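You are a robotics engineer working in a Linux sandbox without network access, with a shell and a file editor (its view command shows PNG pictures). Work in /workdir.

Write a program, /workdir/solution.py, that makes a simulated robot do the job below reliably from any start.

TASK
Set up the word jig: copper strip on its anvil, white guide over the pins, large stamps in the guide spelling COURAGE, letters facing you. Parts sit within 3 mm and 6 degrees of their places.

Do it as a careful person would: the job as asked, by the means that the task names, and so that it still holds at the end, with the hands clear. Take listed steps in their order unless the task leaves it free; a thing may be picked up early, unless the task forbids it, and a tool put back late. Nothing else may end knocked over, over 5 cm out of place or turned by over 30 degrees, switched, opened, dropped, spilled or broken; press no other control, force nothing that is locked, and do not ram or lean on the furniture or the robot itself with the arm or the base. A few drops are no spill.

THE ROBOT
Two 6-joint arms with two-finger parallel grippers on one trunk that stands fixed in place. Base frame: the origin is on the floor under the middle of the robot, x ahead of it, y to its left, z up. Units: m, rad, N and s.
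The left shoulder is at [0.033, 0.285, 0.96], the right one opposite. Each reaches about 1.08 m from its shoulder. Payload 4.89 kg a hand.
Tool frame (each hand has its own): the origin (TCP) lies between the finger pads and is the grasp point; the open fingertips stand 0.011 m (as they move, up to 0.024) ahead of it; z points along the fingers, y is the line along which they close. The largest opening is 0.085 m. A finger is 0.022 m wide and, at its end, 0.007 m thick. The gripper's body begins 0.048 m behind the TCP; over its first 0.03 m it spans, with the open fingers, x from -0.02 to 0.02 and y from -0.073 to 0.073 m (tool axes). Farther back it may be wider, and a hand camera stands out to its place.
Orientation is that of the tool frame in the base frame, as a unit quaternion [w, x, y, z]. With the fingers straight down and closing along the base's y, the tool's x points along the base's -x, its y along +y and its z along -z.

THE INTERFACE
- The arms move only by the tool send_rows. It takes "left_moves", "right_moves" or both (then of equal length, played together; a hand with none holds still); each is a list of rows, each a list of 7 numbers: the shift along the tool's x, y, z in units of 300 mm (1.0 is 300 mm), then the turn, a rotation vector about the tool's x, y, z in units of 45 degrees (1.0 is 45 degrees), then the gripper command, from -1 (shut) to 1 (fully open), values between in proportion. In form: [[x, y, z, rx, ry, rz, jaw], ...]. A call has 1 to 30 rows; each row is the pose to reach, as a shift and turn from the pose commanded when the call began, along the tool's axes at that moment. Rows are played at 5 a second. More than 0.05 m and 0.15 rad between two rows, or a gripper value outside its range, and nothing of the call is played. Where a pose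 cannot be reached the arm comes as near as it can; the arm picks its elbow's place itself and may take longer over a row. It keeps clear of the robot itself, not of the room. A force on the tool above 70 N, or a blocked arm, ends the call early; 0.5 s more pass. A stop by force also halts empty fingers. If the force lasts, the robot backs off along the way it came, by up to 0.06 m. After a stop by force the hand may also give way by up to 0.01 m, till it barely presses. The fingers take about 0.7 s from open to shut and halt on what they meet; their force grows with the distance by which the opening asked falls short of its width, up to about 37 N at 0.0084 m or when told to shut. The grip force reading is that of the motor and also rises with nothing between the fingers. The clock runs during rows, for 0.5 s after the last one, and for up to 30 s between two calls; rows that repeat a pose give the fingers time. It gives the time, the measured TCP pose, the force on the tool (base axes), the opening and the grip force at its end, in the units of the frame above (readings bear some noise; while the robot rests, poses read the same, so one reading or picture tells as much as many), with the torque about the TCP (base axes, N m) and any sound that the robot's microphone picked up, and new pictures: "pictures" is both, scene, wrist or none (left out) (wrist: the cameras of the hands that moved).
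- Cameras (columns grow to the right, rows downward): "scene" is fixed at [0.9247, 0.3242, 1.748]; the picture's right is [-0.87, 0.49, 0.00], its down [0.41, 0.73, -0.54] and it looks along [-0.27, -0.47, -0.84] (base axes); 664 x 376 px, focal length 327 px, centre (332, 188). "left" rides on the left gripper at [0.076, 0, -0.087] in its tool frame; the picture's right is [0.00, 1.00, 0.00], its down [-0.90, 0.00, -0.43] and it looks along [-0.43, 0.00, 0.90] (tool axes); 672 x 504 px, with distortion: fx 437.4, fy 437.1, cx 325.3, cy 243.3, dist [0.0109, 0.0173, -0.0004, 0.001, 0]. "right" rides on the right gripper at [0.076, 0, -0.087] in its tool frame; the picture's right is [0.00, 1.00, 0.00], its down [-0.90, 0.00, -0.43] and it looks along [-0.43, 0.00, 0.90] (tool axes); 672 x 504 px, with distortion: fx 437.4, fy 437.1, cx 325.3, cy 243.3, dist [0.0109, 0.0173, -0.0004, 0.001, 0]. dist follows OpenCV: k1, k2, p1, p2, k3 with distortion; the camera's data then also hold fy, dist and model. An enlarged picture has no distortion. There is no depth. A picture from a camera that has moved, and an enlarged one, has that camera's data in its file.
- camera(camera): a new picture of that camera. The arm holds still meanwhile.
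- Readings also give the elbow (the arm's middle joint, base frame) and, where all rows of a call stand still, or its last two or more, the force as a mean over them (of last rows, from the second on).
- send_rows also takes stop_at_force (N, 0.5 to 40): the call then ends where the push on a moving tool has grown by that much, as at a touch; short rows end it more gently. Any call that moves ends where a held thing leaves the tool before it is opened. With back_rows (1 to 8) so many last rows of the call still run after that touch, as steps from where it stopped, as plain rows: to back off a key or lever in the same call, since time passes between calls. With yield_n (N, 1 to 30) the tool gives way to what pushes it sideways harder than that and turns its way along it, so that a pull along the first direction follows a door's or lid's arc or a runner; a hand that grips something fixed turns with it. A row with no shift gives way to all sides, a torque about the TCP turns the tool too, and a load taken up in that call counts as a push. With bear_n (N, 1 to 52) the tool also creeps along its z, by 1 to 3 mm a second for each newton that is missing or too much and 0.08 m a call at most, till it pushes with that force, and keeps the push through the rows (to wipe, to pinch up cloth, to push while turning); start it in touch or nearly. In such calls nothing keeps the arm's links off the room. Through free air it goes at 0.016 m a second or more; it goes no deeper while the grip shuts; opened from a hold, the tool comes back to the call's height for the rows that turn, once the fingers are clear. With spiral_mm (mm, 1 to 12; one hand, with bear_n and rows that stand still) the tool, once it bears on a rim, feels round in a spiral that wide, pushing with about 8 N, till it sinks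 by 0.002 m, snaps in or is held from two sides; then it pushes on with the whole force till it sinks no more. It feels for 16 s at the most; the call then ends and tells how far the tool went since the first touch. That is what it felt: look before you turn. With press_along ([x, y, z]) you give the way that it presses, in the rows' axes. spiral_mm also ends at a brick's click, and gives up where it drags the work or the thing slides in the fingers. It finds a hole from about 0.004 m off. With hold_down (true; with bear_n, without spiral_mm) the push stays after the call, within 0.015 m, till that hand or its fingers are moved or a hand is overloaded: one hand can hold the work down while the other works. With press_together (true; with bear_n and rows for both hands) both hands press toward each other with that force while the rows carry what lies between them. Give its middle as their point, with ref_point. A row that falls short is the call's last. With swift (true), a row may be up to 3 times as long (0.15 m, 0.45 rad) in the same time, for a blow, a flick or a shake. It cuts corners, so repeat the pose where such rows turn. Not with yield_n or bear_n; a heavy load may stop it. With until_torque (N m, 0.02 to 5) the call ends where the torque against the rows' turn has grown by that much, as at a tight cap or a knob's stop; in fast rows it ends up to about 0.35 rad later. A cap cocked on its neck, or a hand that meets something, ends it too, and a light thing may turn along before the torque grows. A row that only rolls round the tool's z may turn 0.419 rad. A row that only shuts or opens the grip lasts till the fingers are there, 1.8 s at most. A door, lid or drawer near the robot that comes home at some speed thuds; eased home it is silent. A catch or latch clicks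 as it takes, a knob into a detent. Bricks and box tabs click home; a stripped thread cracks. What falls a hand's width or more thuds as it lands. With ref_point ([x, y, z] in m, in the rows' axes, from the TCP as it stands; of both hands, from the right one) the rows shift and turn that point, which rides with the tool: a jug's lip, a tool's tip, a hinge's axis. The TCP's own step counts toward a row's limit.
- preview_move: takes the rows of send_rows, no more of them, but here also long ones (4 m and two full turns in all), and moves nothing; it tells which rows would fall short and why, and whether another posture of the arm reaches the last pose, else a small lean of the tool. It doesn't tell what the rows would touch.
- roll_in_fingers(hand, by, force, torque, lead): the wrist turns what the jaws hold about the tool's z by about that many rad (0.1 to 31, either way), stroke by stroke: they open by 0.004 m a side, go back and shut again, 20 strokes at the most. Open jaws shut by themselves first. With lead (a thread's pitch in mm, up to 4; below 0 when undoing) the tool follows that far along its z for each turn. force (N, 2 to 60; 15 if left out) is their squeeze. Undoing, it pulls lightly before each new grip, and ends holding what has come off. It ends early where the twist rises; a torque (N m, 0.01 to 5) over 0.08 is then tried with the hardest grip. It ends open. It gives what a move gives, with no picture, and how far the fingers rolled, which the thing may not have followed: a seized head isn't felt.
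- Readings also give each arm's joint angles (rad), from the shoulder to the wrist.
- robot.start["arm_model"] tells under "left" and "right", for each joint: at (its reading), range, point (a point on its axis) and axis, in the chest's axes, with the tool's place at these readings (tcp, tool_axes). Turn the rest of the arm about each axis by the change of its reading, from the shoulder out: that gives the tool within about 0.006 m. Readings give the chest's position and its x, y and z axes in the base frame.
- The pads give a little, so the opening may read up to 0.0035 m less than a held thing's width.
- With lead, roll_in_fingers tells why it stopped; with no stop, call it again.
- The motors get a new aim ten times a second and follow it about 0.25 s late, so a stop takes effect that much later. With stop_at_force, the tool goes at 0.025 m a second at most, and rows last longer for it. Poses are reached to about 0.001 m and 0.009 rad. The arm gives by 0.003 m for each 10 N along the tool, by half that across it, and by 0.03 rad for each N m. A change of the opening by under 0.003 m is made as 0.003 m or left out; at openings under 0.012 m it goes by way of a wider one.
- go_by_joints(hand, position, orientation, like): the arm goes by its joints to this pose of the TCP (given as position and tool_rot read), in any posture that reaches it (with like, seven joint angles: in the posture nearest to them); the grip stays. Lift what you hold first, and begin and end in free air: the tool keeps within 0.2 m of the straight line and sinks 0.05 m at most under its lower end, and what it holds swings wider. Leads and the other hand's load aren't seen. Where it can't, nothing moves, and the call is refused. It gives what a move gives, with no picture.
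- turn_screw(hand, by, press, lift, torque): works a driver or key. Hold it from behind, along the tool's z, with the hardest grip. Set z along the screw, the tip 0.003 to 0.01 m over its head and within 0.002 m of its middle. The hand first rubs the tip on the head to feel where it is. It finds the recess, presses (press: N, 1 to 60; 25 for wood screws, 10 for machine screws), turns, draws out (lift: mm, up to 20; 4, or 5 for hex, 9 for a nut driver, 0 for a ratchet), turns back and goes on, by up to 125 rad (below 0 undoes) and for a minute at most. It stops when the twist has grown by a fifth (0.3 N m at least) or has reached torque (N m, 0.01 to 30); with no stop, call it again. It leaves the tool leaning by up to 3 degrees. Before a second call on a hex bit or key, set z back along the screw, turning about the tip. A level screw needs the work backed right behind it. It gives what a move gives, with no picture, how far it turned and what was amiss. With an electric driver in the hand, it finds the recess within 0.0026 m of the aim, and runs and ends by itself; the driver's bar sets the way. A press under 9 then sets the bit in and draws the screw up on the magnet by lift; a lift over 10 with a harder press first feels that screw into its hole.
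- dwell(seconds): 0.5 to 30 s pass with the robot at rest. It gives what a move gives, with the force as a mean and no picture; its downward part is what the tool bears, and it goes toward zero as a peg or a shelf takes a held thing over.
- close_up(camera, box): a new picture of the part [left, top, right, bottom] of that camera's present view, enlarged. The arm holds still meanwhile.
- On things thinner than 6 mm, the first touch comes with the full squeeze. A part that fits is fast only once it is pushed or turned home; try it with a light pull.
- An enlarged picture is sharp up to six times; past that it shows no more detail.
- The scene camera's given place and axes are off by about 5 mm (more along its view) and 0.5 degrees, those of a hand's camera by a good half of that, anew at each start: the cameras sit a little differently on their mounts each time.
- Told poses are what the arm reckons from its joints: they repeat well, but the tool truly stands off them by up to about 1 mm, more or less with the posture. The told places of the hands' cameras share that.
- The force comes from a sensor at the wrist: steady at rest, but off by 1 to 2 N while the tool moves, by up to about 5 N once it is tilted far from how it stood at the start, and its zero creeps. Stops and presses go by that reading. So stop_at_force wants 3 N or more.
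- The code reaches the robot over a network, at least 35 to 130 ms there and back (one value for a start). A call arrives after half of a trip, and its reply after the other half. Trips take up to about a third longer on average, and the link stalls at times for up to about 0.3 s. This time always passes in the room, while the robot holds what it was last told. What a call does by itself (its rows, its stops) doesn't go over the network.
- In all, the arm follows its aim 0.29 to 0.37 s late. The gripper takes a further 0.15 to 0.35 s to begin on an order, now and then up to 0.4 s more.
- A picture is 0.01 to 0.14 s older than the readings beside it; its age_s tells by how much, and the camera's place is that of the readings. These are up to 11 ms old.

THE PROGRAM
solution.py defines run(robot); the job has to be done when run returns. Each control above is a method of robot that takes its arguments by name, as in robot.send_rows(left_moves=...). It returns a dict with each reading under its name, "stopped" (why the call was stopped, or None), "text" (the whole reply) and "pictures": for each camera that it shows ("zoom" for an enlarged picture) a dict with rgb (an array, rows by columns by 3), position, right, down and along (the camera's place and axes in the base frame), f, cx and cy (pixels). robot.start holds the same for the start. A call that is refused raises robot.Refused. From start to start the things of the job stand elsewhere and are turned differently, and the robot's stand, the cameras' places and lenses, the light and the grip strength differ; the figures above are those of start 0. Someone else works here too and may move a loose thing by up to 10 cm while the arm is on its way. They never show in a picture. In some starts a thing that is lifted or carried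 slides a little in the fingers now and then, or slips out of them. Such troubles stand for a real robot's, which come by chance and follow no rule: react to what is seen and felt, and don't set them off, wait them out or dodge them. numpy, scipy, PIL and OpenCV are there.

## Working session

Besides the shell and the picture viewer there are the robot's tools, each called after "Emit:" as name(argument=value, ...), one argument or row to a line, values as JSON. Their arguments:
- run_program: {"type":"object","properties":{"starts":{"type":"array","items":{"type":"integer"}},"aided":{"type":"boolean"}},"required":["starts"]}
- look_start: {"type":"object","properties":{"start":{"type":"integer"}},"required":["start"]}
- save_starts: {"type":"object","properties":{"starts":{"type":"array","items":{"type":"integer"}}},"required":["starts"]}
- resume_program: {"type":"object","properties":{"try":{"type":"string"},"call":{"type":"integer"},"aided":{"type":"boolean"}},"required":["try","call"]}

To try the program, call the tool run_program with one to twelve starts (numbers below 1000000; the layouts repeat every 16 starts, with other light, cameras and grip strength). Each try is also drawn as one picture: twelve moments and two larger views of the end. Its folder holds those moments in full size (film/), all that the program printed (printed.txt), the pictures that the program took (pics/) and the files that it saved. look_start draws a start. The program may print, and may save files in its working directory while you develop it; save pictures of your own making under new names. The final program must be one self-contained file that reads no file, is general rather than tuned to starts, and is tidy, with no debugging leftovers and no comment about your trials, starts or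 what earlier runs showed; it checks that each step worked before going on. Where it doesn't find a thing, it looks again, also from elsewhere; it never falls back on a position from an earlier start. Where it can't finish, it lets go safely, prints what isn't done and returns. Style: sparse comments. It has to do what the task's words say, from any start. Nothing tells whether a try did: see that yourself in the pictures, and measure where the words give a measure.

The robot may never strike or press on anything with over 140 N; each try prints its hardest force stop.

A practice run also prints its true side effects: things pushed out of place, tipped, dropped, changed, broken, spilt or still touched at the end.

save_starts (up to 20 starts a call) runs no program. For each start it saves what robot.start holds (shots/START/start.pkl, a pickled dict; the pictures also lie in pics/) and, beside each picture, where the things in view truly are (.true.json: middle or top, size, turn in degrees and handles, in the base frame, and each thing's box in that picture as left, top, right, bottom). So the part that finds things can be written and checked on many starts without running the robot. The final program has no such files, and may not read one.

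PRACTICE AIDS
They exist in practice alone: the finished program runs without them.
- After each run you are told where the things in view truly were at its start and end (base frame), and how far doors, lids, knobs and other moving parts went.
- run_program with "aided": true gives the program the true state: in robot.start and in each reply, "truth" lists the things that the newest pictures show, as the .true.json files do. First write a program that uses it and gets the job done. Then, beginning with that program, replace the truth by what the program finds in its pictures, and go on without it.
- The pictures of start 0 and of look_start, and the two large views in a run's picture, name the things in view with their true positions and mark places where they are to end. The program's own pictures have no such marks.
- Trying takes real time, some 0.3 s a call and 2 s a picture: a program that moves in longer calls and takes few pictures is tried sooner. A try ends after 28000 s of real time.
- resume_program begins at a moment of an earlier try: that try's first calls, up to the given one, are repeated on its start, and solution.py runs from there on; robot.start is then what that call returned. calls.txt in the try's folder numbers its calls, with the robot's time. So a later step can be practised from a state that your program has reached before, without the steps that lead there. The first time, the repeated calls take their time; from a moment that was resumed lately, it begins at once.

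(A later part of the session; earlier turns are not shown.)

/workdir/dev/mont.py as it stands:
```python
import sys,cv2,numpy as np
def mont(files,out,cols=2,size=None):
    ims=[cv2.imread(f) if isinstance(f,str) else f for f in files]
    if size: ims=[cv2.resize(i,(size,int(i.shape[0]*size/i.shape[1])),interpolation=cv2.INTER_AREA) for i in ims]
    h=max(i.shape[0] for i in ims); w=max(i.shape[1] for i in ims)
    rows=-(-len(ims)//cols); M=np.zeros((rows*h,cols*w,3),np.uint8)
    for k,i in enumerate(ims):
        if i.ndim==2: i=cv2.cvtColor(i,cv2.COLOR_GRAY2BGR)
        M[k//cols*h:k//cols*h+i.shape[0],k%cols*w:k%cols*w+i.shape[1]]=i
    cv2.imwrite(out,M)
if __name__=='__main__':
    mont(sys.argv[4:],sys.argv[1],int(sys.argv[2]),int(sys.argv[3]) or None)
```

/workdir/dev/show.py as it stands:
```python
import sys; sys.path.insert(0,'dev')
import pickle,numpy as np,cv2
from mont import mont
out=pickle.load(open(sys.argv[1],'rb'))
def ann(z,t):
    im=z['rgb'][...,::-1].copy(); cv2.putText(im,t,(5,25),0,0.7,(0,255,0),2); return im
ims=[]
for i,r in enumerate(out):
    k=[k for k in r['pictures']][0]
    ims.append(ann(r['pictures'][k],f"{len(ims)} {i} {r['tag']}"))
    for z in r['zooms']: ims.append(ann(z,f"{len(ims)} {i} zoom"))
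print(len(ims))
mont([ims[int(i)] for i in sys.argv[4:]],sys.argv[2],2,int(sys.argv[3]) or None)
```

View /workdir/tmp/a.png

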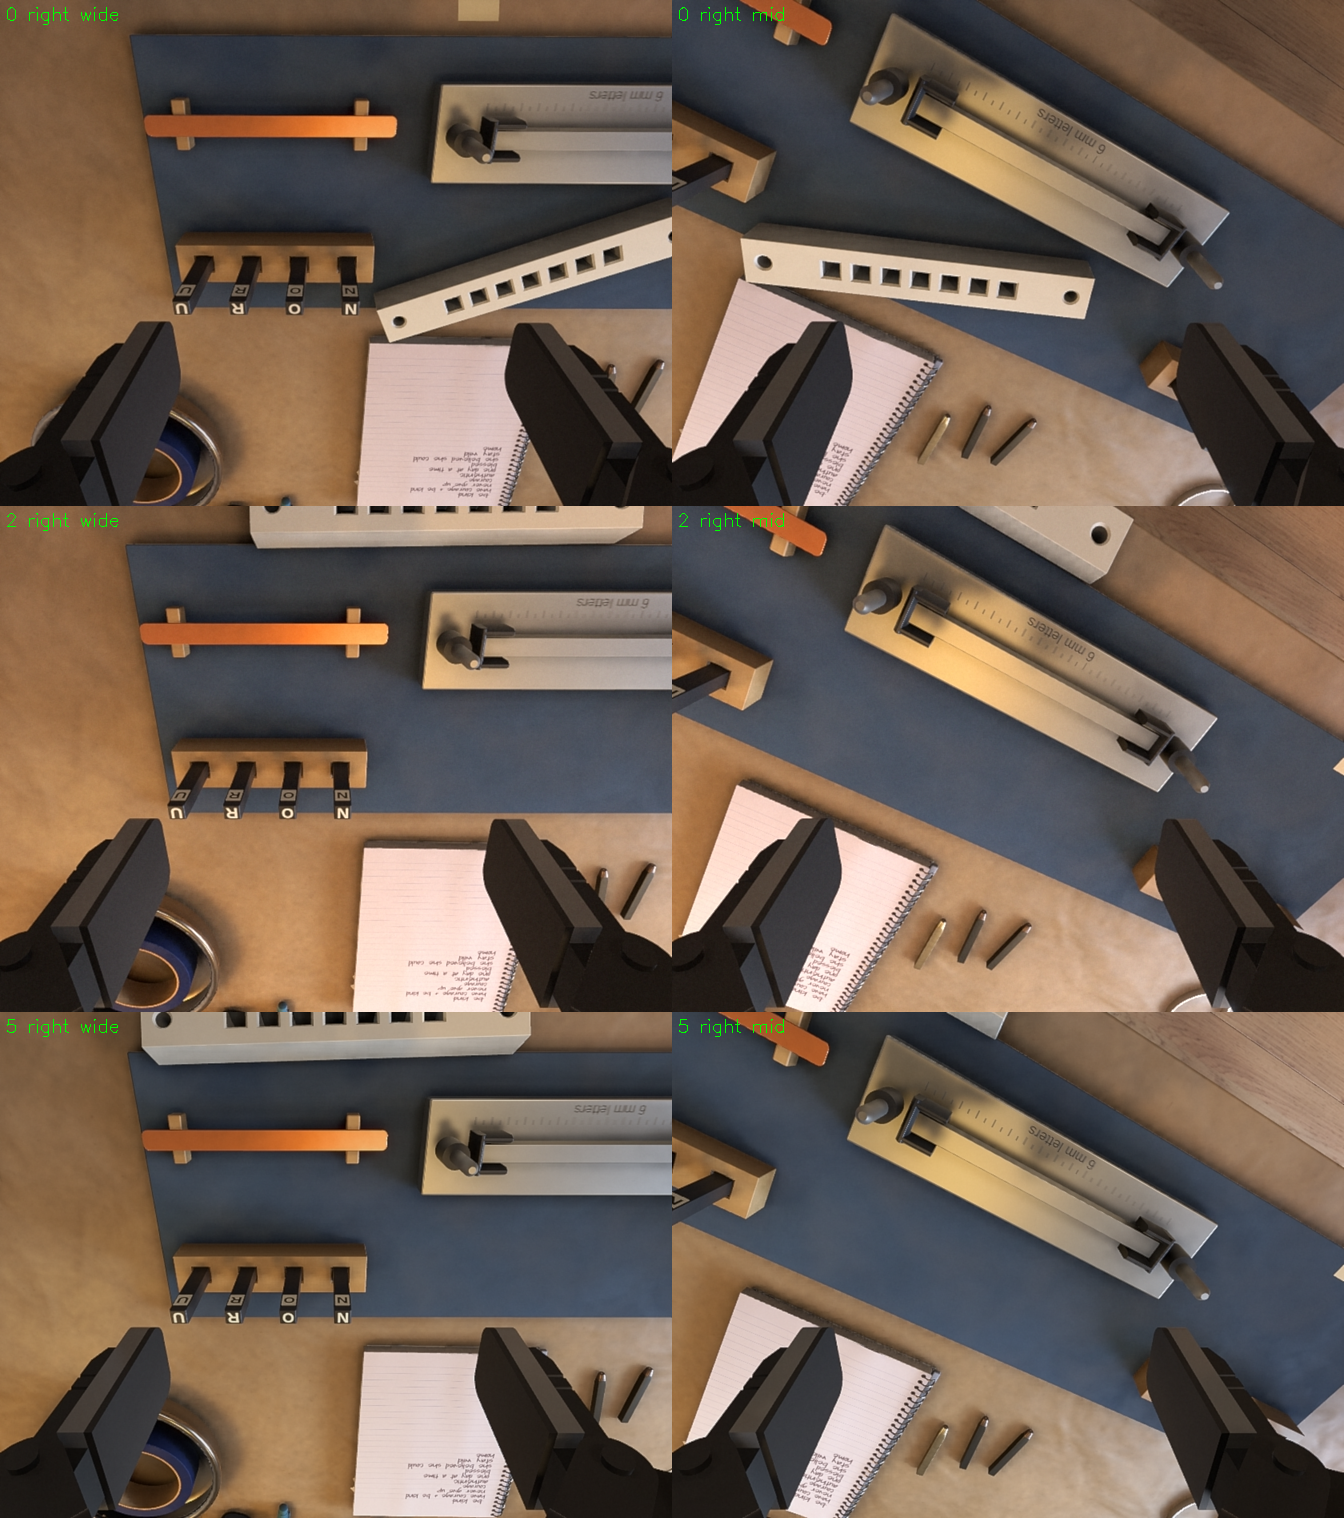

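```bash
cd /workdir && python dev/show.py runs/005_start8/out.pkl tmp/a.png 0 0 1 4 5; python dev/show.py runs/005_start8/out.pkl tmp/b.png 0 8 9 10 11;  python dev/show.py runs/005_start8/out.pkl tmp/c.png 0 18 20 22 26
```

```text
28
28
28
```

View /workdir/tmp/a.png

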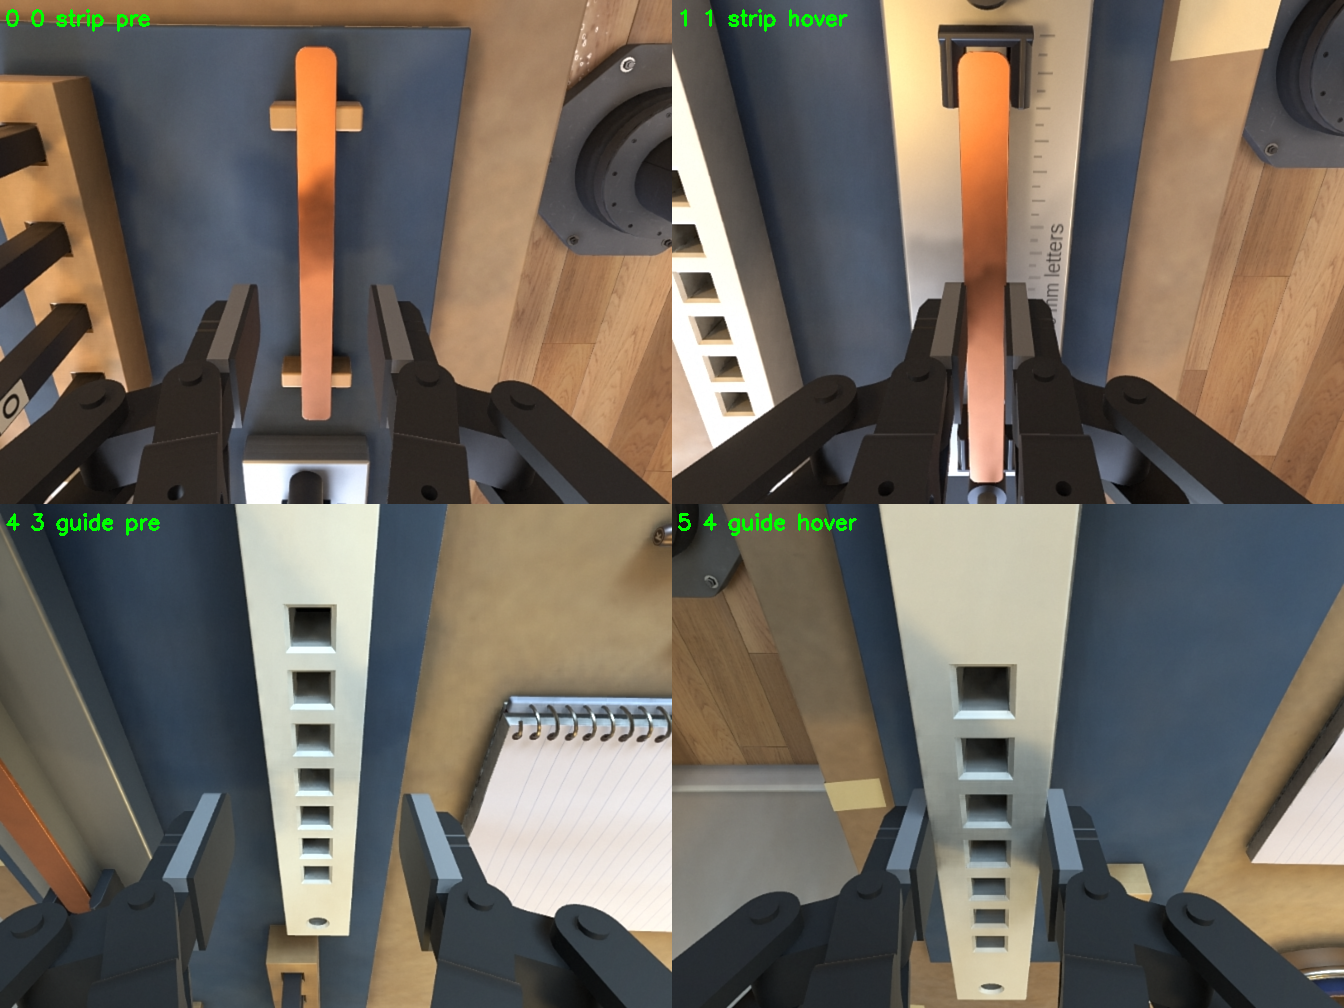

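View /workdir/tmp/b.png

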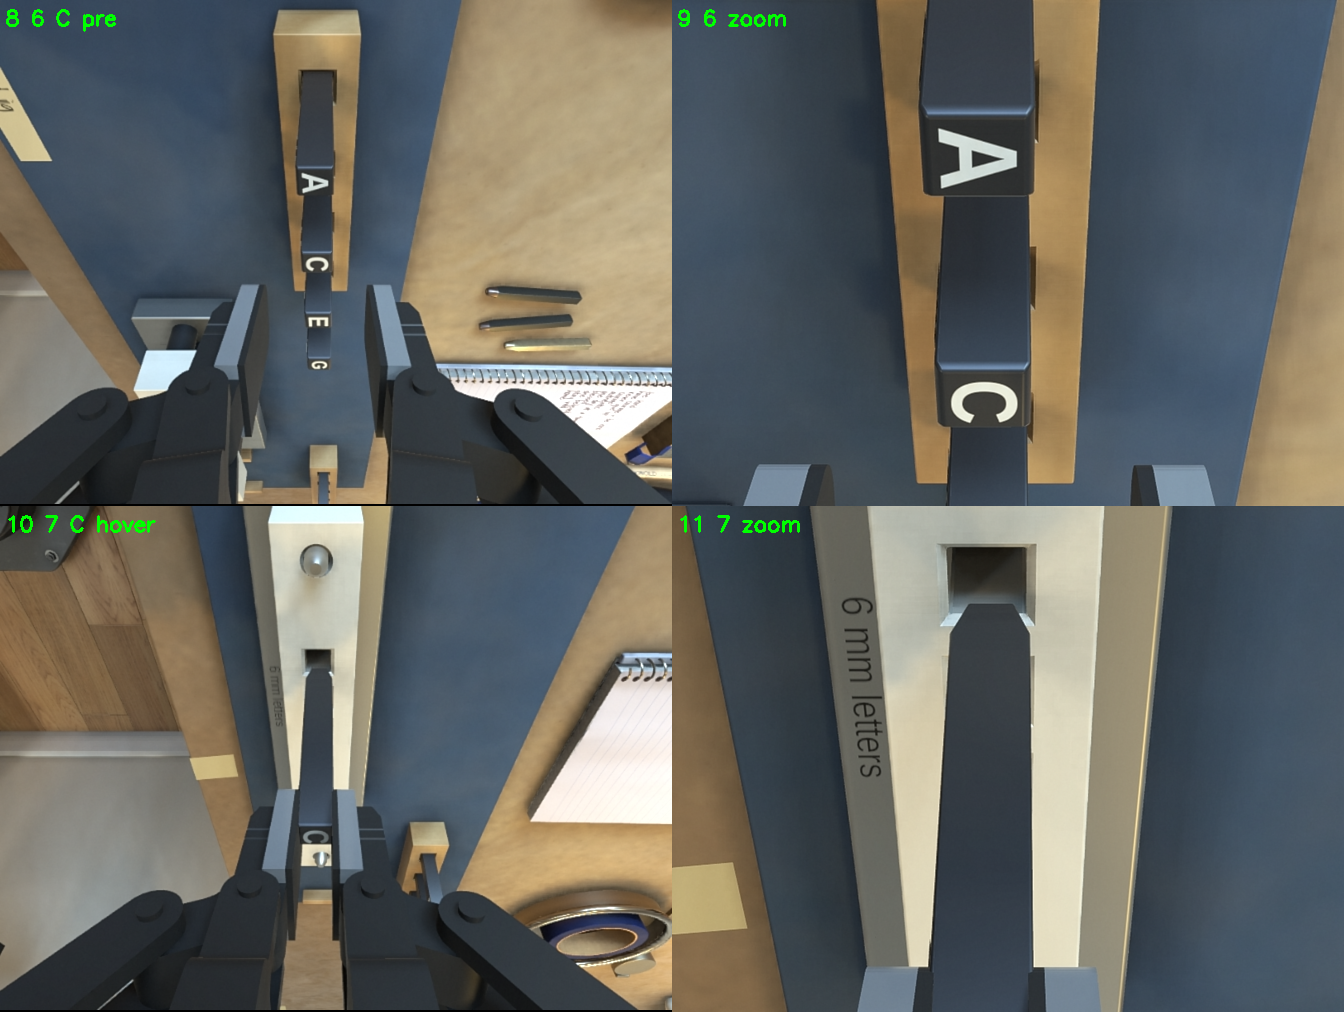

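View /workdir/tmp/c.png

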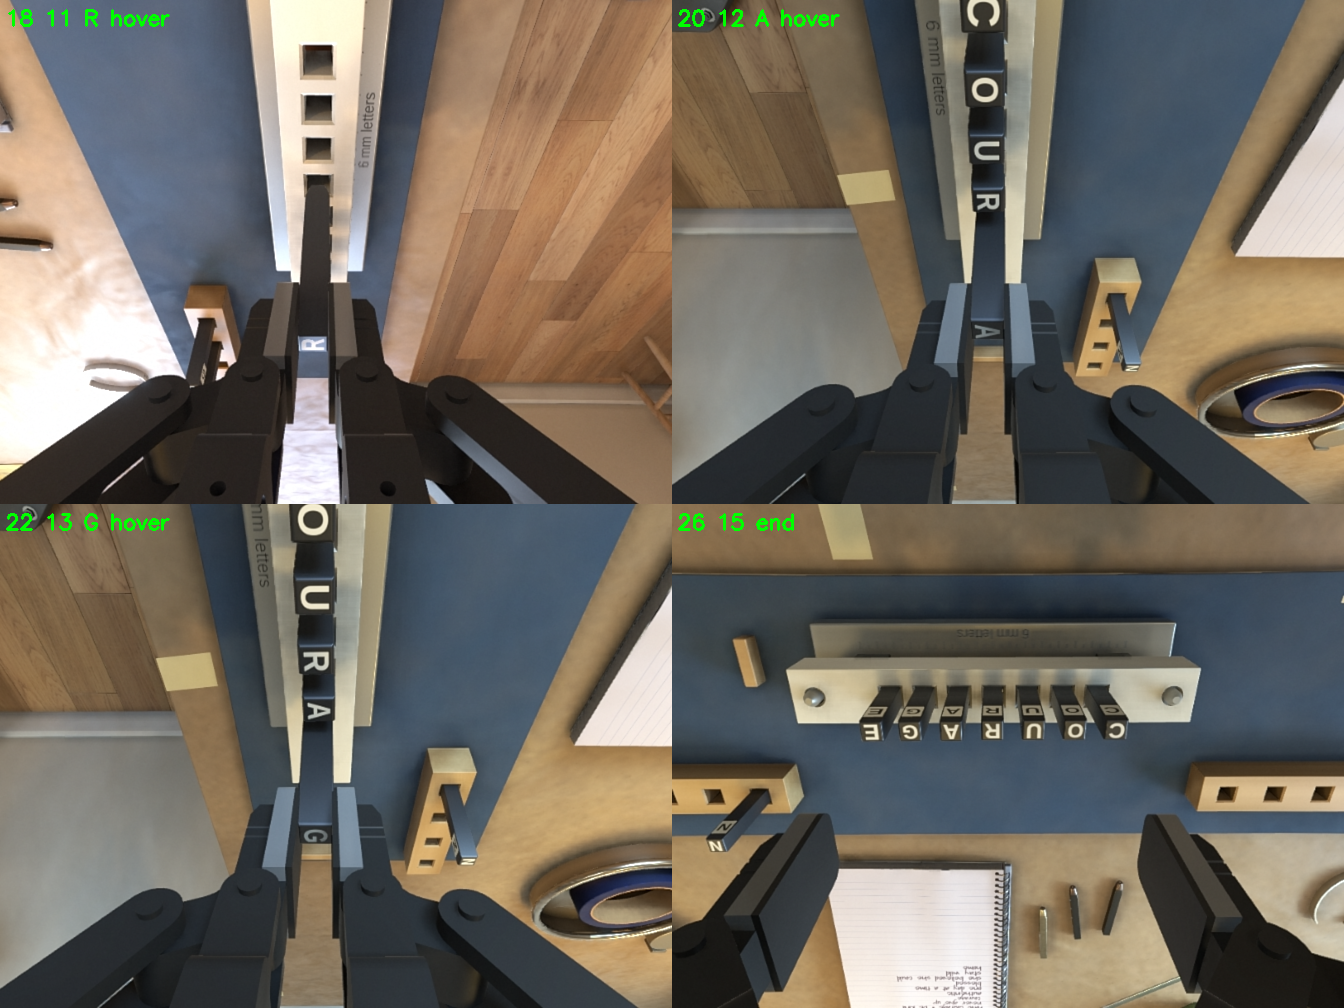

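```bash
cd /workdir && cat dev/tri.py | head -60; python - <<'E'
import pickle
out=pickle.load(open('/workdir/runs/004_start8/out.pkl','rb'))
for i,o in enumerate(out): print(i,list(o.keys())[:3],list(o['pictures'].keys()),len(o.get('zooms',[])),o.get('w'),o.get('tag'))
out=pickle.load(open('/workdir/runs/007_start8/out.pkl','rb'))
print({k:v for k,v in out[0]['pic'].items() if k!='rgb'}); print(out[0]['truth'])
E
python dev/show.py runs/004_start8/out.pkl tmp/a.png 0 18 19 20 22
```

```text
import sys; sys.path.insert(0,'dev')
from base import *
from scipy.optimize import least_squares
out=pickle.load(open('runs/004_start8/out.pkl','rb'))
o3=pickle.load(open('runs/003_start8/out.pkl','rb'))
Z={i:r['zooms'][0] for i,r in enumerate(out)}
for k,i in (('a',3),('b',5),('c',7),('d',9),('e',11),('f',13),('g',15)): Z[k]=o3[i]['pictures']['zoom']
def cam(z,x):
    C=np.array([z['right'],z['down'],z['along']]).T
    return np.array(z['position'])+C@x[:3], C@expm(x[3:])
def proj(z,x,P):
    o,C=cam(z,x); c=(P-o)@C
    return np.array([z['f']*c[0]/c[2]+z['cx'],z['f']*c[1]/c[2]+z['cy']])
obs={
'pin tip':{0:(205,343),1:(308,250),2:(310,434),3:(386,355),6:(535,303),'a':(921-672,351),'f':(299,790-506)},
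'tick0 in':{0:(314,117),1:(401,199),2:(229,200),6:(245,257),'a':(995-672,182),'f':(363,757-506)},
'tick0 out':{0:(314,91),1:(426,199),2:(203,200),6:(230,287),'a':(995-672,164),'f':(381,757-506)},
'tick4 in':{0:(433,117),1:(398,302),2:(225,89),3:(151,222),6:(100,189)},
'plate far corner':{0:(163,345),1:(133,41),2:(481,339),3:(525,95),6:(589,41)},
'plate near corner':{0:(143,33),1:(493,42),2:(152,339),6:(380,435)},
'collar':{0:(222,245),1:(311,160),2:(314,326),3:(379,254),6:(437,231)},
'wall ridge near in':{0:(425,188),1:(369,339),2:(253,142),6:(141,185),5:(266,418)},
'wall ridge far in':{0:(421,296),1:(257,339),2:(378,142),3:(221,130),6:(206,38),5:(353,351)},
'anvil end far':{2:(347,214),6:(318,114)},
'anvil end near':{2:(283,214),6:(277,195)},
}
names=list(obs)
def res(v):
    x=v[:6]; r=[]
    for i,n in enumerate(names):
        for k,uv in obs[n].items(): r+=list((proj(Z[k],x,v[6+3*i:9+3*i])-uv)*(1 if i<4 else 0.2))
    r+=list(x[:3]/0.004)+list(x[3:]/0.005)
    return np.array(r)
v=np.r_[np.zeros(6),np.tile([0.695,-0.03,0.83],len(names))]
s=least_squares(res,v,loss='soft_l1'); v=s.x
print(v[:6].round(4))
for i,n in enumerate(names):
    P=v[6+3*i:9+3*i]
    print(n,((P-[0.695,0.05,0])*1000).round(1),[ (k,(proj(Z[k],v[:6],P)-uv).round(0).tolist()) for k,uv in obs[n].items()])
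0 ['stopped', 'text', 'time'] ['right'] 1 None None
1 ['stopped', 'text', 'time'] ['right'] 1 None None
2 ['stopped', 'text', 'time'] ['right'] 1 None None
3 ['stopped', 'text', 'time'] ['right'] 1 None None
4 ['stopped', 'text', 'time'] ['right'] 1 None None
5 ['stopped', 'text', 'time'] ['right'] 1 None None
6 ['stopped', 'text', 'time'] ['right'] 1 None None
7 ['stopped', 'text', 'time'] ['right'] 1 None None
8 ['stopped', 'text', 'time'] ['right'] 1 None None
9 ['stopped', 'text', 'time'] ['right'] 1 None None
10 ['stopped', 'text', 'time'] ['right'] 1 None None
11 ['stopped', 'text', 'time'] ['right'] 1 None None
12 ['stopped', 'text', 'time'] ['right'] 1 None None
13 ['stopped', 'text', 'time'] ['right'] 1 None None
14 ['stopped', 'text', 'time'] ['right'] 1 None None
15 ['stopped', 'text', 'time'] ['right'] 1 None None
16 ['stopped', 'text', 'time'] ['right'] 1 None None
17 ['stopped', 'text', 'time'] ['right'] 1 None None
18 ['stopped', 'text', 'time'] ['right'] 2 None None
19 ['stopped', 'text', 'time'] ['right'] 1 None None
20 ['stopped', 'text', 'time'] ['right'] 1 None None
21 ['stopped', 'text', 'time'] ['right'] 1 None None
22 ['stopped', 'text', 'time'] ['right'] 1 None None
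{'position': array([ 0.6364, -0.12  ,  1.1002]), 'right': array([2.e-04, 1.e+00, 2.e-03]), 'down': array([ 0.9033, -0.001 ,  0.4291]), 'along': array([ 0.4291,  0.0017, -0.9033]), 'f': 441.0, 'cx': 326.3, 'cy': 243.9, 'age_s': 0.029}
[{'name': 'copper strip', 'centre': [0.69, -0.158, 0.822], 'size': [0.152, 0.013, 0.002], 'yaw': -90.0, 'tilt': 0, 'foot_top_z': [0.821, 0.823]}, {'name': 'stamp guide', 'centre': [0.795, 0.05, 0.821], 'size': [0.212, 0.03, 0.024], 'yaw': -90.0, 'tilt': 0, 'foot_top_z': [0.809, 0.833]}, {'name': 'large letter stamp', 'centre': [0.78, 0.274, 0.846], 'size': [0.01, 0.01, 0.075], 'yaw': -90.0, 'tilt': 0, 'foot_top_z': [0.809, 0.884]}, {'name': 'large letter stamp', 'centre': [0.78, -0.142, 0.846], 'size': [0.01, 0.01, 0.075], 'yaw': -90.0, 'tilt': 0, 'foot_top_z': [0.809, 0.884]}, {'name': 'large letter stamp', 'centre': [0.78, -0.206, 0.846], 'size': [0.01, 0.01, 0.075], 'yaw': -90.0, 'tilt': 0, 'foot_top_z': [0.809, 0.884]}, {'name': 'large letter stamp', 'centre': [0.78, -0.174, 0.846], 'size': [0.01, 0.01, 0.075], 'yaw': -90.0, 'tilt': 0, 'foot_top_z': [0.809, 0.884]}, {'name': 'large letter stamp', 'centre': [0.78, 0.306, 0.846], 'size': [0.01, 0.01, 0.075], 'yaw': -90.0, 'tilt': 0, 'foot_top_z': [0.809, 0.884]}, {'name': 'large letter stamp', 'centre': [0.78, 0.21, 0.846], 'size': [0.01, 0.01, 0.075], 'yaw': -90.0, 'tilt': 0, 'foot_top_z': [0.809, 0.884]}, {'name': 'large letter stamp', 'centre': [0.78, 0.242, 0.846], 'size': [0.01, 0.01, 0.075], 'yaw': -90.0, 'tilt': 0, 'foot_top_z': [0.809, 0.884]}, {'name': 'spare letter stamp', 'centre': [0.78, -0.11, 0.846], 'size': [0.01, 0.01, 0.075], 'yaw': -90.0, 'tilt': 0, 'foot_top_z': [0.809, 0.884]}, {'name': 'word jig', 'centre': [0.695, 0.05, 0.842], 'size': [0.216, 0.06, 0.067], 'yaw': -90.0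, 'tilt': 0, 'foot_top_z': [0.809, 0.876]}, {'name': 'blue work board', 'centre': [0.735, 0.05, 0.815], 'size': [0.58, 0.19, 0.031], 'yaw': -90.0, 'tilt': 0, 'foot_top_z': [0.8, 0.831]}, {'name': 'notebook page', 'centre': [0.966, -0.018, 0.811], 'corners': [[1.067, -0.093, 0.811], [1.069, 0.053, 0.811], [0.865, 0.057, 0.811], [0.862, -0.089, 0.811]], 'top_z': 0.812, 'own_corners': [[0.865, 0.057, 0.811], [0.862, -0.089, 0.811], [1.067, -0.093, 0.811], [1.069, 0.053, 0.811]], 'lies_open': 1.0}, {'name': 'spiral notebook', 'centre': [0.969, -0.015, 0.807], 'size': [0.152, 0.212, 0.014], 'yaw': 89.0, 'tilt': 0, 'foot_top_z': [0.8, 0.814]}, {'name': 'heart stamp', 'centre': [0.945, 0.093, 0.803], 'size': [0.006, 0.006, 0.06], 'yaw': -87.0, 'tilt': 90, 'foot_top_z': [0.8, 0.806]}, {'name': 'small letter stamp', 'centre': [0.92, 0.121, 0.803], 'size': [0.006, 0.006, 0.06], 'yaw': -82.0, 'tilt': 90, 'foot_top_z': [0.8, 0.806]}]Traceback (most recent call last):
  File "/workdir/dev/show.py", line 10, in <module>
    ims.append(ann(r['pictures'][k],f"{len(ims)} {i} {r['tag']}"))
                                                      ~^^^^^^^
KeyError: 'tag'
```

View /workdir/tmp/a.png

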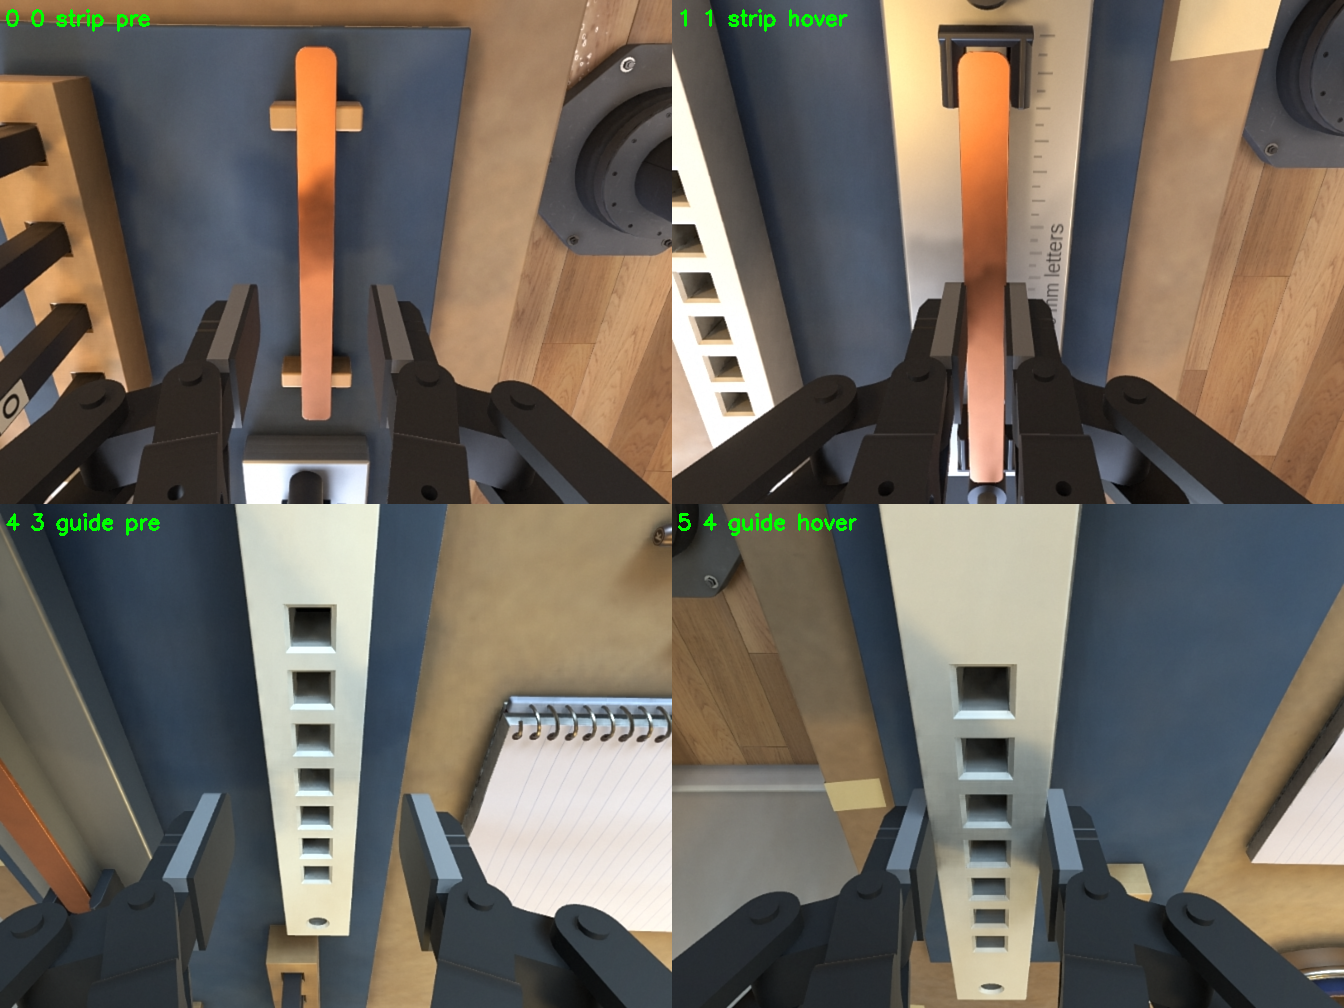

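```bash
mkdir -p /workdir/src && cd /workdir && cat > src/a_geometry.py <<'E'
"""Sets up the word jig: strip on the anvil, guide over the pins, stamps spelling the word."""
import itertools
import string

import cv2
import numpy as np
from scipy.spatial.transform import Rotation

WORD = "COURAGE"
MM = 0.001
DEG = np.pi / 180
X, Y, Z = np.eye(3)
TABLE = 0.800


# ---------------------------------------------------------------- poses (4 x 4 matrices)

def pose(position=(0, 0, 0), rotation=np.eye(3)):
    T = np.eye(4)
    T[:3, :3], T[:3, 3] = rotation, position
    return T


def shift(x=0.0, y=0.0, z=0.0):
    return pose((x, y, z))


def turn(vector):
    return pose(rotation=cv2.Rodrigues(np.asarray(vector, float))[0])


def inv(T):
    return pose(-T[:3, :3].T @ T[:3, 3], T[:3, :3].T)


def apply(T, points):
    return points @ T[:3, :3].T + T[:3, 3]


def twist(T):
    return np.r_[T[:3, 3], Rotation.from_matrix(T[:3, :3]).as_rotvec()]


def untwist(step):
    return shift(*step[:3]) @ turn(step[3:])


def between(A, B, share):
    return A @ untwist(share * twist(inv(A) @ B))


def gap(A, B):
    """Distance and angle between two poses."""
    d = twist(inv(A) @ B)
    return np.linalg.norm(d[:3]), np.linalg.norm(d[3:])


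def unit(v):
    return v / np.linalg.norm(v, axis=-1, keepdims=True)


# ---------------------------------------------------------------- models of the things (mm)

def rectangle(x, y, z, hx, hy):
    return np.array([(x - hx, y - hy, z), (x + hx, y - hy, z), (x + hx, y + hy, z), (x - hx, y + hy, z)], float)


def circle(x, y, z, radius):
    angles = np.linspace(0, 2 * np.pi, 12, endpoint=False)
    return np.array([(x + radius * np.cos(a), y + radius * np.sin(a), z) for a in angles])


class Shape:
    """Edges, for finding a thing in a picture, and boxes, for what it hides and blocks."""

    def __init__(self, spacing):
        self.spacing = spacing
        self.samples = np.zeros((0, 4, 3))  # point, direction, normals of the two faces
        self.boxes = np.zeros((0, 2, 3))  # centre, half size

    def edge(self, a, b, face, other_face=None):
        a, b = np.asarray(a, float), np.asarray(b, float)
        count = max(1, round(np.linalg.norm(b - a) / self.spacing))
        faces = [face, face if other_face is None else other_face]
        rows = [[(a + (b - a) * (i + 0.5) / count) * MM, unit(b - a), *faces] for i in range(count)]
        self.samples = np.concatenate([self.samples, rows])
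        return self

    def outline(self, ring, face=Z):
        for a, b in zip(ring, np.roll(ring, -1, 0)):
            self.edge(a, b, face)
        return self

    def loft(self, *rings):
        """A solid through rings that are given from the bottom up."""
        count = len(rings[0])
        sides = [unit(np.cross(np.roll(low, -1, 0) - low, high - low)) for low, high in zip(rings, rings[1:])]
        faces = [np.tile(-Z, (count, 1)), *sides, np.tile(Z, (count, 1))]
        for k, ring in enumerate(rings):
            for i in range(count):
                self.edge(ring[i], ring[(i + 1) % count], faces[k][i], faces[k + 1][i])
                if k and count == 4:
                    self.edge(rings[k - 1][i], ring[i], faces[k][i], faces[k][i - 1])
        return self

    def box(self, x, y, z):
        ends = np.sort([x, y, z], axis=1) * MM
        self.boxes = np.concatenate([self.boxes, [[ends.mean(1), np.ptp(ends, axis=1) / 2]]])
        return self

    def block(self, x, y, z):
        rings = [rectangle(np.mean(x), np.mean(y), h, np.ptp(x) / 2, np.ptp(y) / 2) for h in z]
        return self.loft(*rings).box(x, y, z)

    @property
    def half(self):
        return self.boxes[0, 1]


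GUIDE_HOLES = [54 - 18 * i for i in range(7)]
RACK_HOLES = [48, 16, -16, -48]
PINS = [-94, 94]

BOARD = Shape(8).block((-95, 95), (-290, 290), (-4.5, 4.5))
STRIP = Shape(2).box((-6.35, 6.35), (-76, 76), (-1, 1))
GUIDE = Shape(3).block((-15, 15), (-106, 106), (-12, 12))
RACK = Shape(3).block((-14, 14), (-63, 63), (-11, 11))
JIG = Shape(3).block((-30, 30), (-108, 108), (-8, 8)).block((-5.25, 5.25), (-76, 76), (8, 20))
STAMP = Shape(1.5).box((-5, 5), (-5, 5), (-37.5, 37.5))
STAMP.loft(rectangle(0, 0, -37.5, 2.8, 2.8), rectangle(0, 0, -30.5, 5, 5), rectangle(0, 0, 37.5, 5, 5))
for side in (-1, 1):
    STRIP.edge((6.35 * side, -73, 1), (6.35 * side, 73, 1), Z, X * side)
    STRIP.edge((-4, 76 * side, 1), (4, 76 * side, 1), Z, Y * side)
    JIG.box((-10.5, 10.5), (61.5 * side, 82 * side), (8, 26))
for y in PINS:
    JIG.box((-8, 8), (y - 8, y + 8), (8, 28)).box((-4, 4), (y - 4, y + 4), (28, 59))
    GUIDE.outline(circle(0, y, 12, 5))
for y in GUIDE_HOLES:
    GUIDE.outline(rectangle(0, y, 12, 6.5, 6.5))


def fingertip(opening):
    """How far the fingertips stand ahead of the TCP."""
    return np.sqrt(0.0575 ** 2 - (opening / 2 - 0.0055) ** 2) - 0.033


def hand_shape(opening):
    inner, tip = opening / 2 / MM, fingertip(opening) / MM
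    hand = Shape(1.5)
    for side in (-1, 1):
        hand.block((-11, 11), (side * inner, side * (inner + 7.5)), (tip - 37.5, tip))
    return hand
E
cat > src/b_vision.py <<'E'


# ---------------------------------------------------------------- seeing

class Frame:
    def __init__(self, T=np.eye(4)):
        self.T = T.copy()


class Body(Frame):
    """A thing whose pose is in the base frame or, while it is in a hand, in that hand's tool frame."""

    def __init__(self, shape, T=np.eye(4), in_hand=False):
        super().__init__(T)
        self.shape, self.in_hand = shape, in_hand


class View(Frame):
    """A picture. T is the tool's true pose and mount.T the camera's true place on the tool."""

    def __init__(self, picture, T, mount, hand=None):
        super().__init__(T)
        self.told, self.mount, self.hand = T, mount, hand
        self.f, self.centre = picture["f"], np.array([picture["cx"], picture["cy"]])
        self.rgb = np.asarray(picture["rgb"], np.float32)
        self.size = np.array(self.rgb.shape[1::-1])
        smooth = cv2.GaussianBlur(self.rgb, (0, 0), 0.9)
        scale = 1 / (8 * (cv2.GaussianBlur(self.rgb.mean(2), (0, 0), 4) + 40)[..., None])
        gx, gy = cv2.Sobel(smooth, -1, 1, 0) * scale, cv2.Sobel(smooth, -1, 0, 1) * scale
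        a, b = (gx * gx - gy * gy).mean(2), (2 * gx * gy).mean(2)
        self.edges = np.dstack([a, b, np.hypot(a, b)])
        self.edge_floor = max(0.012 ** 2, 6 * np.median(self.edges[..., 2]))

    def from_body(self, body):
        return inv(self.mount.T) @ (body.T if body.in_hand else inv(self.T) @ body.T)

    def project(self, points):
        return self.f * points[..., :2] / np.maximum(points[..., 2:], 1e-3) + self.centre

    def sample(self, image, pixels):
        pixels = np.asarray(pixels, np.float32)
        return cv2.remap(image, pixels.reshape(len(pixels), -1, 2), None, cv2.INTER_LINEAR,
                         borderMode=cv2.BORDER_REPLICATE)

    def shows(self, points, blockers):
        """Which points, given in the camera's frame, are in the picture with nothing in front."""
        pixels = self.project(points)
        seen = (points[:, 2] > 0.02) & (pixels > 3).all(1) & (pixels < self.size - 4).all(1)
        for body in blockers:
            T = inv(self.from_body(body))
            rays = (points @ T[:3, :3].T)[:, None] + 1e-12
            middle = (body.shape.boxes[:, 0] - T[:3, 3]) / rays
            reach = (body.shape.boxes[:, 1] - 0.4 * MM) / np.abs(rays)
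            enter, leave = (middle - reach).max(2), (middle + reach).min(2)
            seen &= ~((enter < leave) & (enter < 1) & (leave > 0)).any(1)
        return seen

    def visible_edges(self, body, others):
        T = self.from_body(body)
        samples = body.shape.samples
        eye = unit(inv(T)[:3, 3] - samples[:, 0])
        samples = samples[(samples[:, 2:] * eye[:, None]).sum(2).max(1) > 0.05]
        blockers = {body, *others, self.hand} - {None}
        return samples[self.shows(apply(T, samples[:, 0]), blockers)]

    def match_edges(self, T, samples, spread):
        """Per sample: the plane through the eye and its edge, the way to the picture's edge, and its weight."""
        points = apply(T, samples[:, 0])
        planes = unit(np.cross(points, samples[:, 1] @ T[:3, :3].T) + 1e-12)
        normals = unit(planes[:, :2])
        metres = points[:, 2] / self.f * np.linalg.norm(planes[:, :2], axis=1)
        width = np.maximum(spread / metres, 0.8)
        reach = int(min(2.5 * np.median(width) + 2, 45))
        steps = np.arange(-reach, reach + 1)
        field = self.sample(self.edges, self.project(points)[:, None] + steps[:, None] * normals[:, None])
        nx, ny = normals.T[..., None]
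        energy = np.maximum((field[..., 0] * (nx * nx - ny * ny) + field[..., 1] * 2 * nx * ny
                             - 0.7 * field[..., 2]) / 0.3, 0)
        slope = np.sqrt(energy)
        before, here, after = slope[:, :-2], slope[:, 1:-1], slope[:, 2:]
        peak = (here > before) & (here >= after)
        offset = steps[1:-1] + peak * (after - before) / (2 * np.maximum(2 * here - before - after, 1e-9))
        odds = peak * here ** 2 / (here ** 2 + self.edge_floor) * np.exp(-0.5 * (offset / width[:, None]) ** 2)
        total = odds.sum(1) + 1e-9
        return planes, (odds * offset).sum(1) / total * metres, total / (total + 0.2), odds.max(1)


def looseness(mm, degrees):
    return np.r_[np.broadcast_to(mm, 3) * MM, np.broadcast_to(degrees, 3) * DEG] + 1e-7


def fit(views, bodies, free, others=(), spread=2 * MM, priors=None):
    """Moves the free frames ({frame: looseness}) till the bodies' edges lie on those of the pictures."""
    priors = {**{frame: frame.T for frame in free}, **(priors or {})}
    column = {frame: slice(6 * i, 6 * i + 6) for i, frame in enumerate(free)}
    stiffness = np.concatenate(list(free.values())) ** -2.0
    for width in np.geomspace(spread, 0.35 * MM, 3):
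        pairs = [(view, body, view.visible_edges(body, [*bodies, *others]))
                 for view in views for body in bodies]
        pairs += [(view, view.hand, view.visible_edges(view.hand, [*bodies, *others]))
                  for view in views if view.mount in free]
        for _ in range(4):
            H = np.diag(stiffness)
            g = stiffness * np.concatenate([twist(inv(frame.T) @ priors[frame]) for frame in free])
            for view, body, samples in pairs:
                if not len(samples):
                    continue
                T = view.from_body(body)
                planes, error, weight, _ = view.match_edges(T, samples, width)
                points = apply(T, samples[:, 0])
                chain = [(body, inv(T), 1), (view.mount, np.eye(4), -1)]
                chain += [] if body.in_hand else [(view, view.mount.T, -1)]
                J = np.zeros((len(samples), len(g)))
                for frame, into, sign in chain:
                    if frame in free:
                        normal = planes @ into[:3, :3].T
                        J[:, column[frame]] = sign * np.c_[normal, np.cross(apply(into, points), normal)]
                weight = weight / (0.8 * MM) ** 2
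                H += J.T @ (J * weight[:, None])
                g += J.T @ (error * weight)
            step = np.linalg.solve(H, g)
            for frame in free:
                frame.T = frame.T @ untwist(1.3 * step[column[frame]])


def support(views, body, others=()):
    """The share of the body's visible edges that the pictures bear out."""
    found = [np.zeros(10)]
    for view in views:
        samples = view.visible_edges(body, others)
        if len(samples):
            found.append(view.match_edges(view.from_body(body), samples, 0.5 * MM)[3])
    return np.concatenate(found).mean()
E
cat > dev/lib.py <<'E'
import sys,glob,pickle,json,time
sys.path.insert(0,'/workdir/dev')
from mont import mont
for _f in sorted(glob.glob('/workdir/src/[a-d]_*.py')): exec(compile(open(_f).read(),_f,'exec'))
np.set_printoptions(suppress=True,linewidth=200,precision=2)
def cam_pose(p): return pose(p['position'],Rotation.from_matrix(np.array([p['right'],p['down'],p['along']]).T).as_matrix())
def overlay(view,bodies,others=(),scale=1,text=None,box=None):
    im=view.rgb.astype(np.uint8)[...,::-1].copy()
    if scale!=1: im=cv2.resize(im,None,fx=scale,fy=scale,interpolation=cv2.INTER_CUBIC)
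    for b in bodies:
        s=view.visible_edges(b,[*bodies,*others])
        if not len(s): continue
        T=view.from_body(b); px=(view.project(apply(T,s[:,0]))+0.5)*scale-0.5; ok=view.match_edges(T,s,0.5*MM)[3]
        for (u,v),o in zip(px,ok): cv2.circle(im,(int(u*16),int(v*16)),12,(0,255,0) if o>0.4 else (0,0,255),-1,cv2.LINE_AA,4)
    if box: im=im[box[1]*scale:box[3]*scale,box[0]*scale:box[2]*scale].copy()
    if text: cv2.putText(im,text,(5,20),0,0.6,(255,0,255),2)
    return im
def mmdeg(T):
    d=twist(T); return np.r_[d[:3]/MM,d[3:]/DEG].round(2)
def load7(s):
    out=[o for o in pickle.load(open(f'/workdir/runs/007_start{s}/out.pkl','rb')) if o['tag']!='test']
    mounts={}; views=[]
    for o in out:
        o['pic']['rgb']=cv2.imdecode(o['pic']['rgb'],1)
        T=pose(o['p'],o['R']); told=inv(T)@cam_pose(o['pic'])
        m=mounts.setdefault(o['side'],Frame(told)); m.told=getattr(m,'told',told)
        v=View(o['pic'],cam_pose(o['pic'])@inv(m.told),m,Body(hand_shape(o['w']),in_hand=True)); v.tag=o['tag']; v.side=o['side']; v.truth=o['truth']; views.append(v)
    return views,mounts
def truth_of(truth,name):
    return [o for o in truth if o['name']==name]
def bench(J):
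    x,y=J[:2]
    return [Body(BOARD,shift(x+0.04,y,0.8045)),Body(JIG,shift(x,y,0.817)),Body(RACK,shift(x+0.085,y-0.208,0.82)),Body(RACK,shift(x+0.085,y+0.208,0.82))]
E
cat > dev/t1.py <<'E'
from lib import *
views,mounts=load7(8)
J=np.array([0.695,0.05])
B=bench(J)+[Body(STRIP,shift(0.69,-0.158,0.822)),Body(GUIDE,shift(0.795,0.05,0.821))]+[Body(STAMP,shift(0.78,0.05+s*0.208+h*MM,0.8465)) for s in (-1,1) for h in RACK_HOLES]
m=mounts['right']; m.T=m.T@untwist(np.array([3.4e-3,0.6e-3,-10.2e-3,-0.0011,0.0048,-0.0025]))
V=[v for v in views if v.side=='right' and v.tag!='fingers']
t=time.time()
fit(V,B,{v:looseness(0.5,0.1) for v in V},spread=1.5*MM); print(time.time()-t)
for v in V: print(v.tag,mmdeg(inv(v.told)@v.T),v.edge_floor**.5,[round(support([v],b,B),2) for b in B])
cv2.imwrite('tmp/a.png',overlay(V[0],B+[V[0].hand],scale=2))
cv2.imwrite('tmp/b.png',overlay(V[2],B,scale=2,box=(0,100,672,400)))
E
python dev/t1.py
```

```text
0.279707670211792
wide [-0.67  0.    0.64  0.09 -0.06 -0.07] 0.015324009 [np.float64(0.7), np.float64(0.58), np.float64(0.66), np.float64(0.0), np.float64(0.85), np.float64(0.77), np.float64(0.45), np.float64(0.44), np.float64(0.53), np.float64(0.56), np.float64(0.0), np.float64(0.0), np.float64(0.0), np.float64(0.0)]
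mid [-0.74 -0.51  0.07  0.    0.11 -0.12] 0.016368512 [np.float64(0.7), np.float64(0.59), np.float64(0.47), np.float64(0.44), np.float64(0.71), np.float64(0.75), np.float64(0.62), np.float64(0.07), np.float64(0.0), np.float64(0.0), np.float64(0.06), np.float64(0.02), np.float64(0.01), np.float64(0.0)]
rack [-0.49 -0.09  0.14  0.12 -0.09 -0.02] 0.012 [np.float64(0.71), np.float64(0.0), np.float64(0.7), np.float64(0.0), np.float64(0.0), np.float64(0.69), np.float64(0.74), np.float64(0.76), np.float64(0.75), np.float64(0.76), np.float64(0.0), np.float64(0.0), np.float64(0.0), np.float64(0.0)]
```

View /workdir/tmp/a.png

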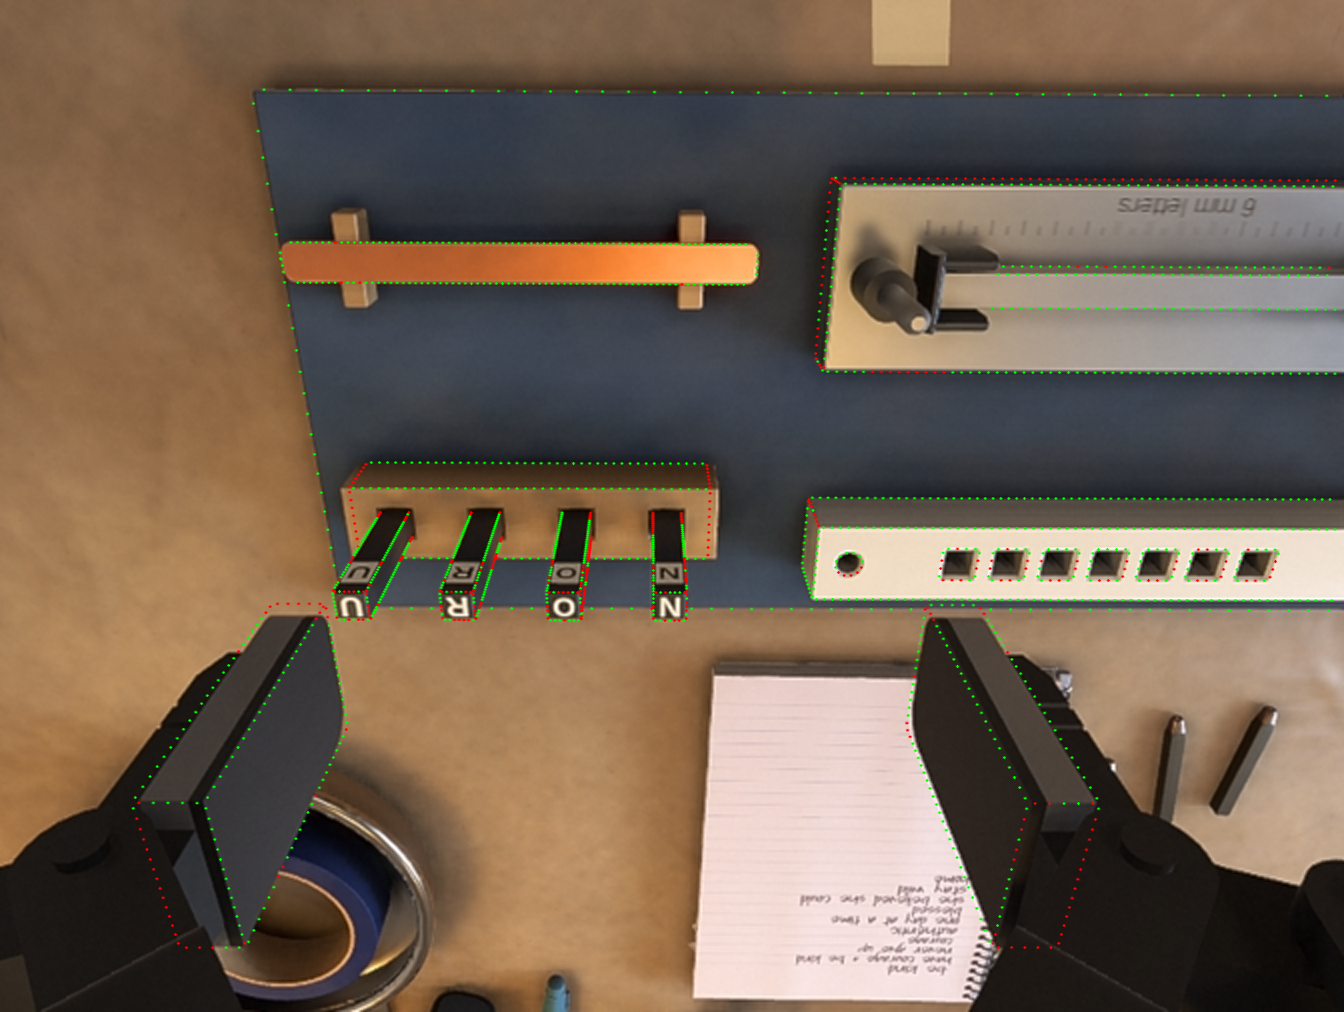

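```bash
cd /workdir && cat > dev/t2.py <<'E'
from lib import *
out=pickle.load(open('runs/004_start8/out.pkl','rb'))
J=np.array([0.695,0.05])
B=bench(J)+[Body(STRIP,shift(0.69,-0.158,0.822)),Body(GUIDE,shift(0.795,0.05,0.821))]+[Body(STAMP,shift(0.78,0.05+s*0.208+h*MM,0.8465)) for s in (-1,1) for h in RACK_HOLES]
def tool(r,side='right'):
    q=r[side+'_tool_rot']; return pose(r[side+'_position'],Rotation.from_quat([*q[1:],q[0]]).as_matrix())
told=inv(tool(out[0]))@cam_pose(out[0]['zooms'][0])
m=Frame(told@untwist(np.array([3.4e-3,0.6e-3,-10.2e-3,-0.0011,0.0048,-0.0025])))
ims=[]
for i,r in enumerate(out):
  for z in r['zooms']:
    v=View(z,cam_pose(z)@inv(told),m,Body(hand_shape(r['right_gripper_width']),in_hand=True))
    fit([v],B,{v:looseness(0.5,0.1)},spread=1*MM)
    ims.append(overlay(v,B+[v.hand],text=str(len(ims))))
mont([ims[int(i)] for i in sys.argv[1:]],'tmp/a.png',2)
E
python dev/t2.py 0 1 6 8 18 22
```

```text
(no output)
```

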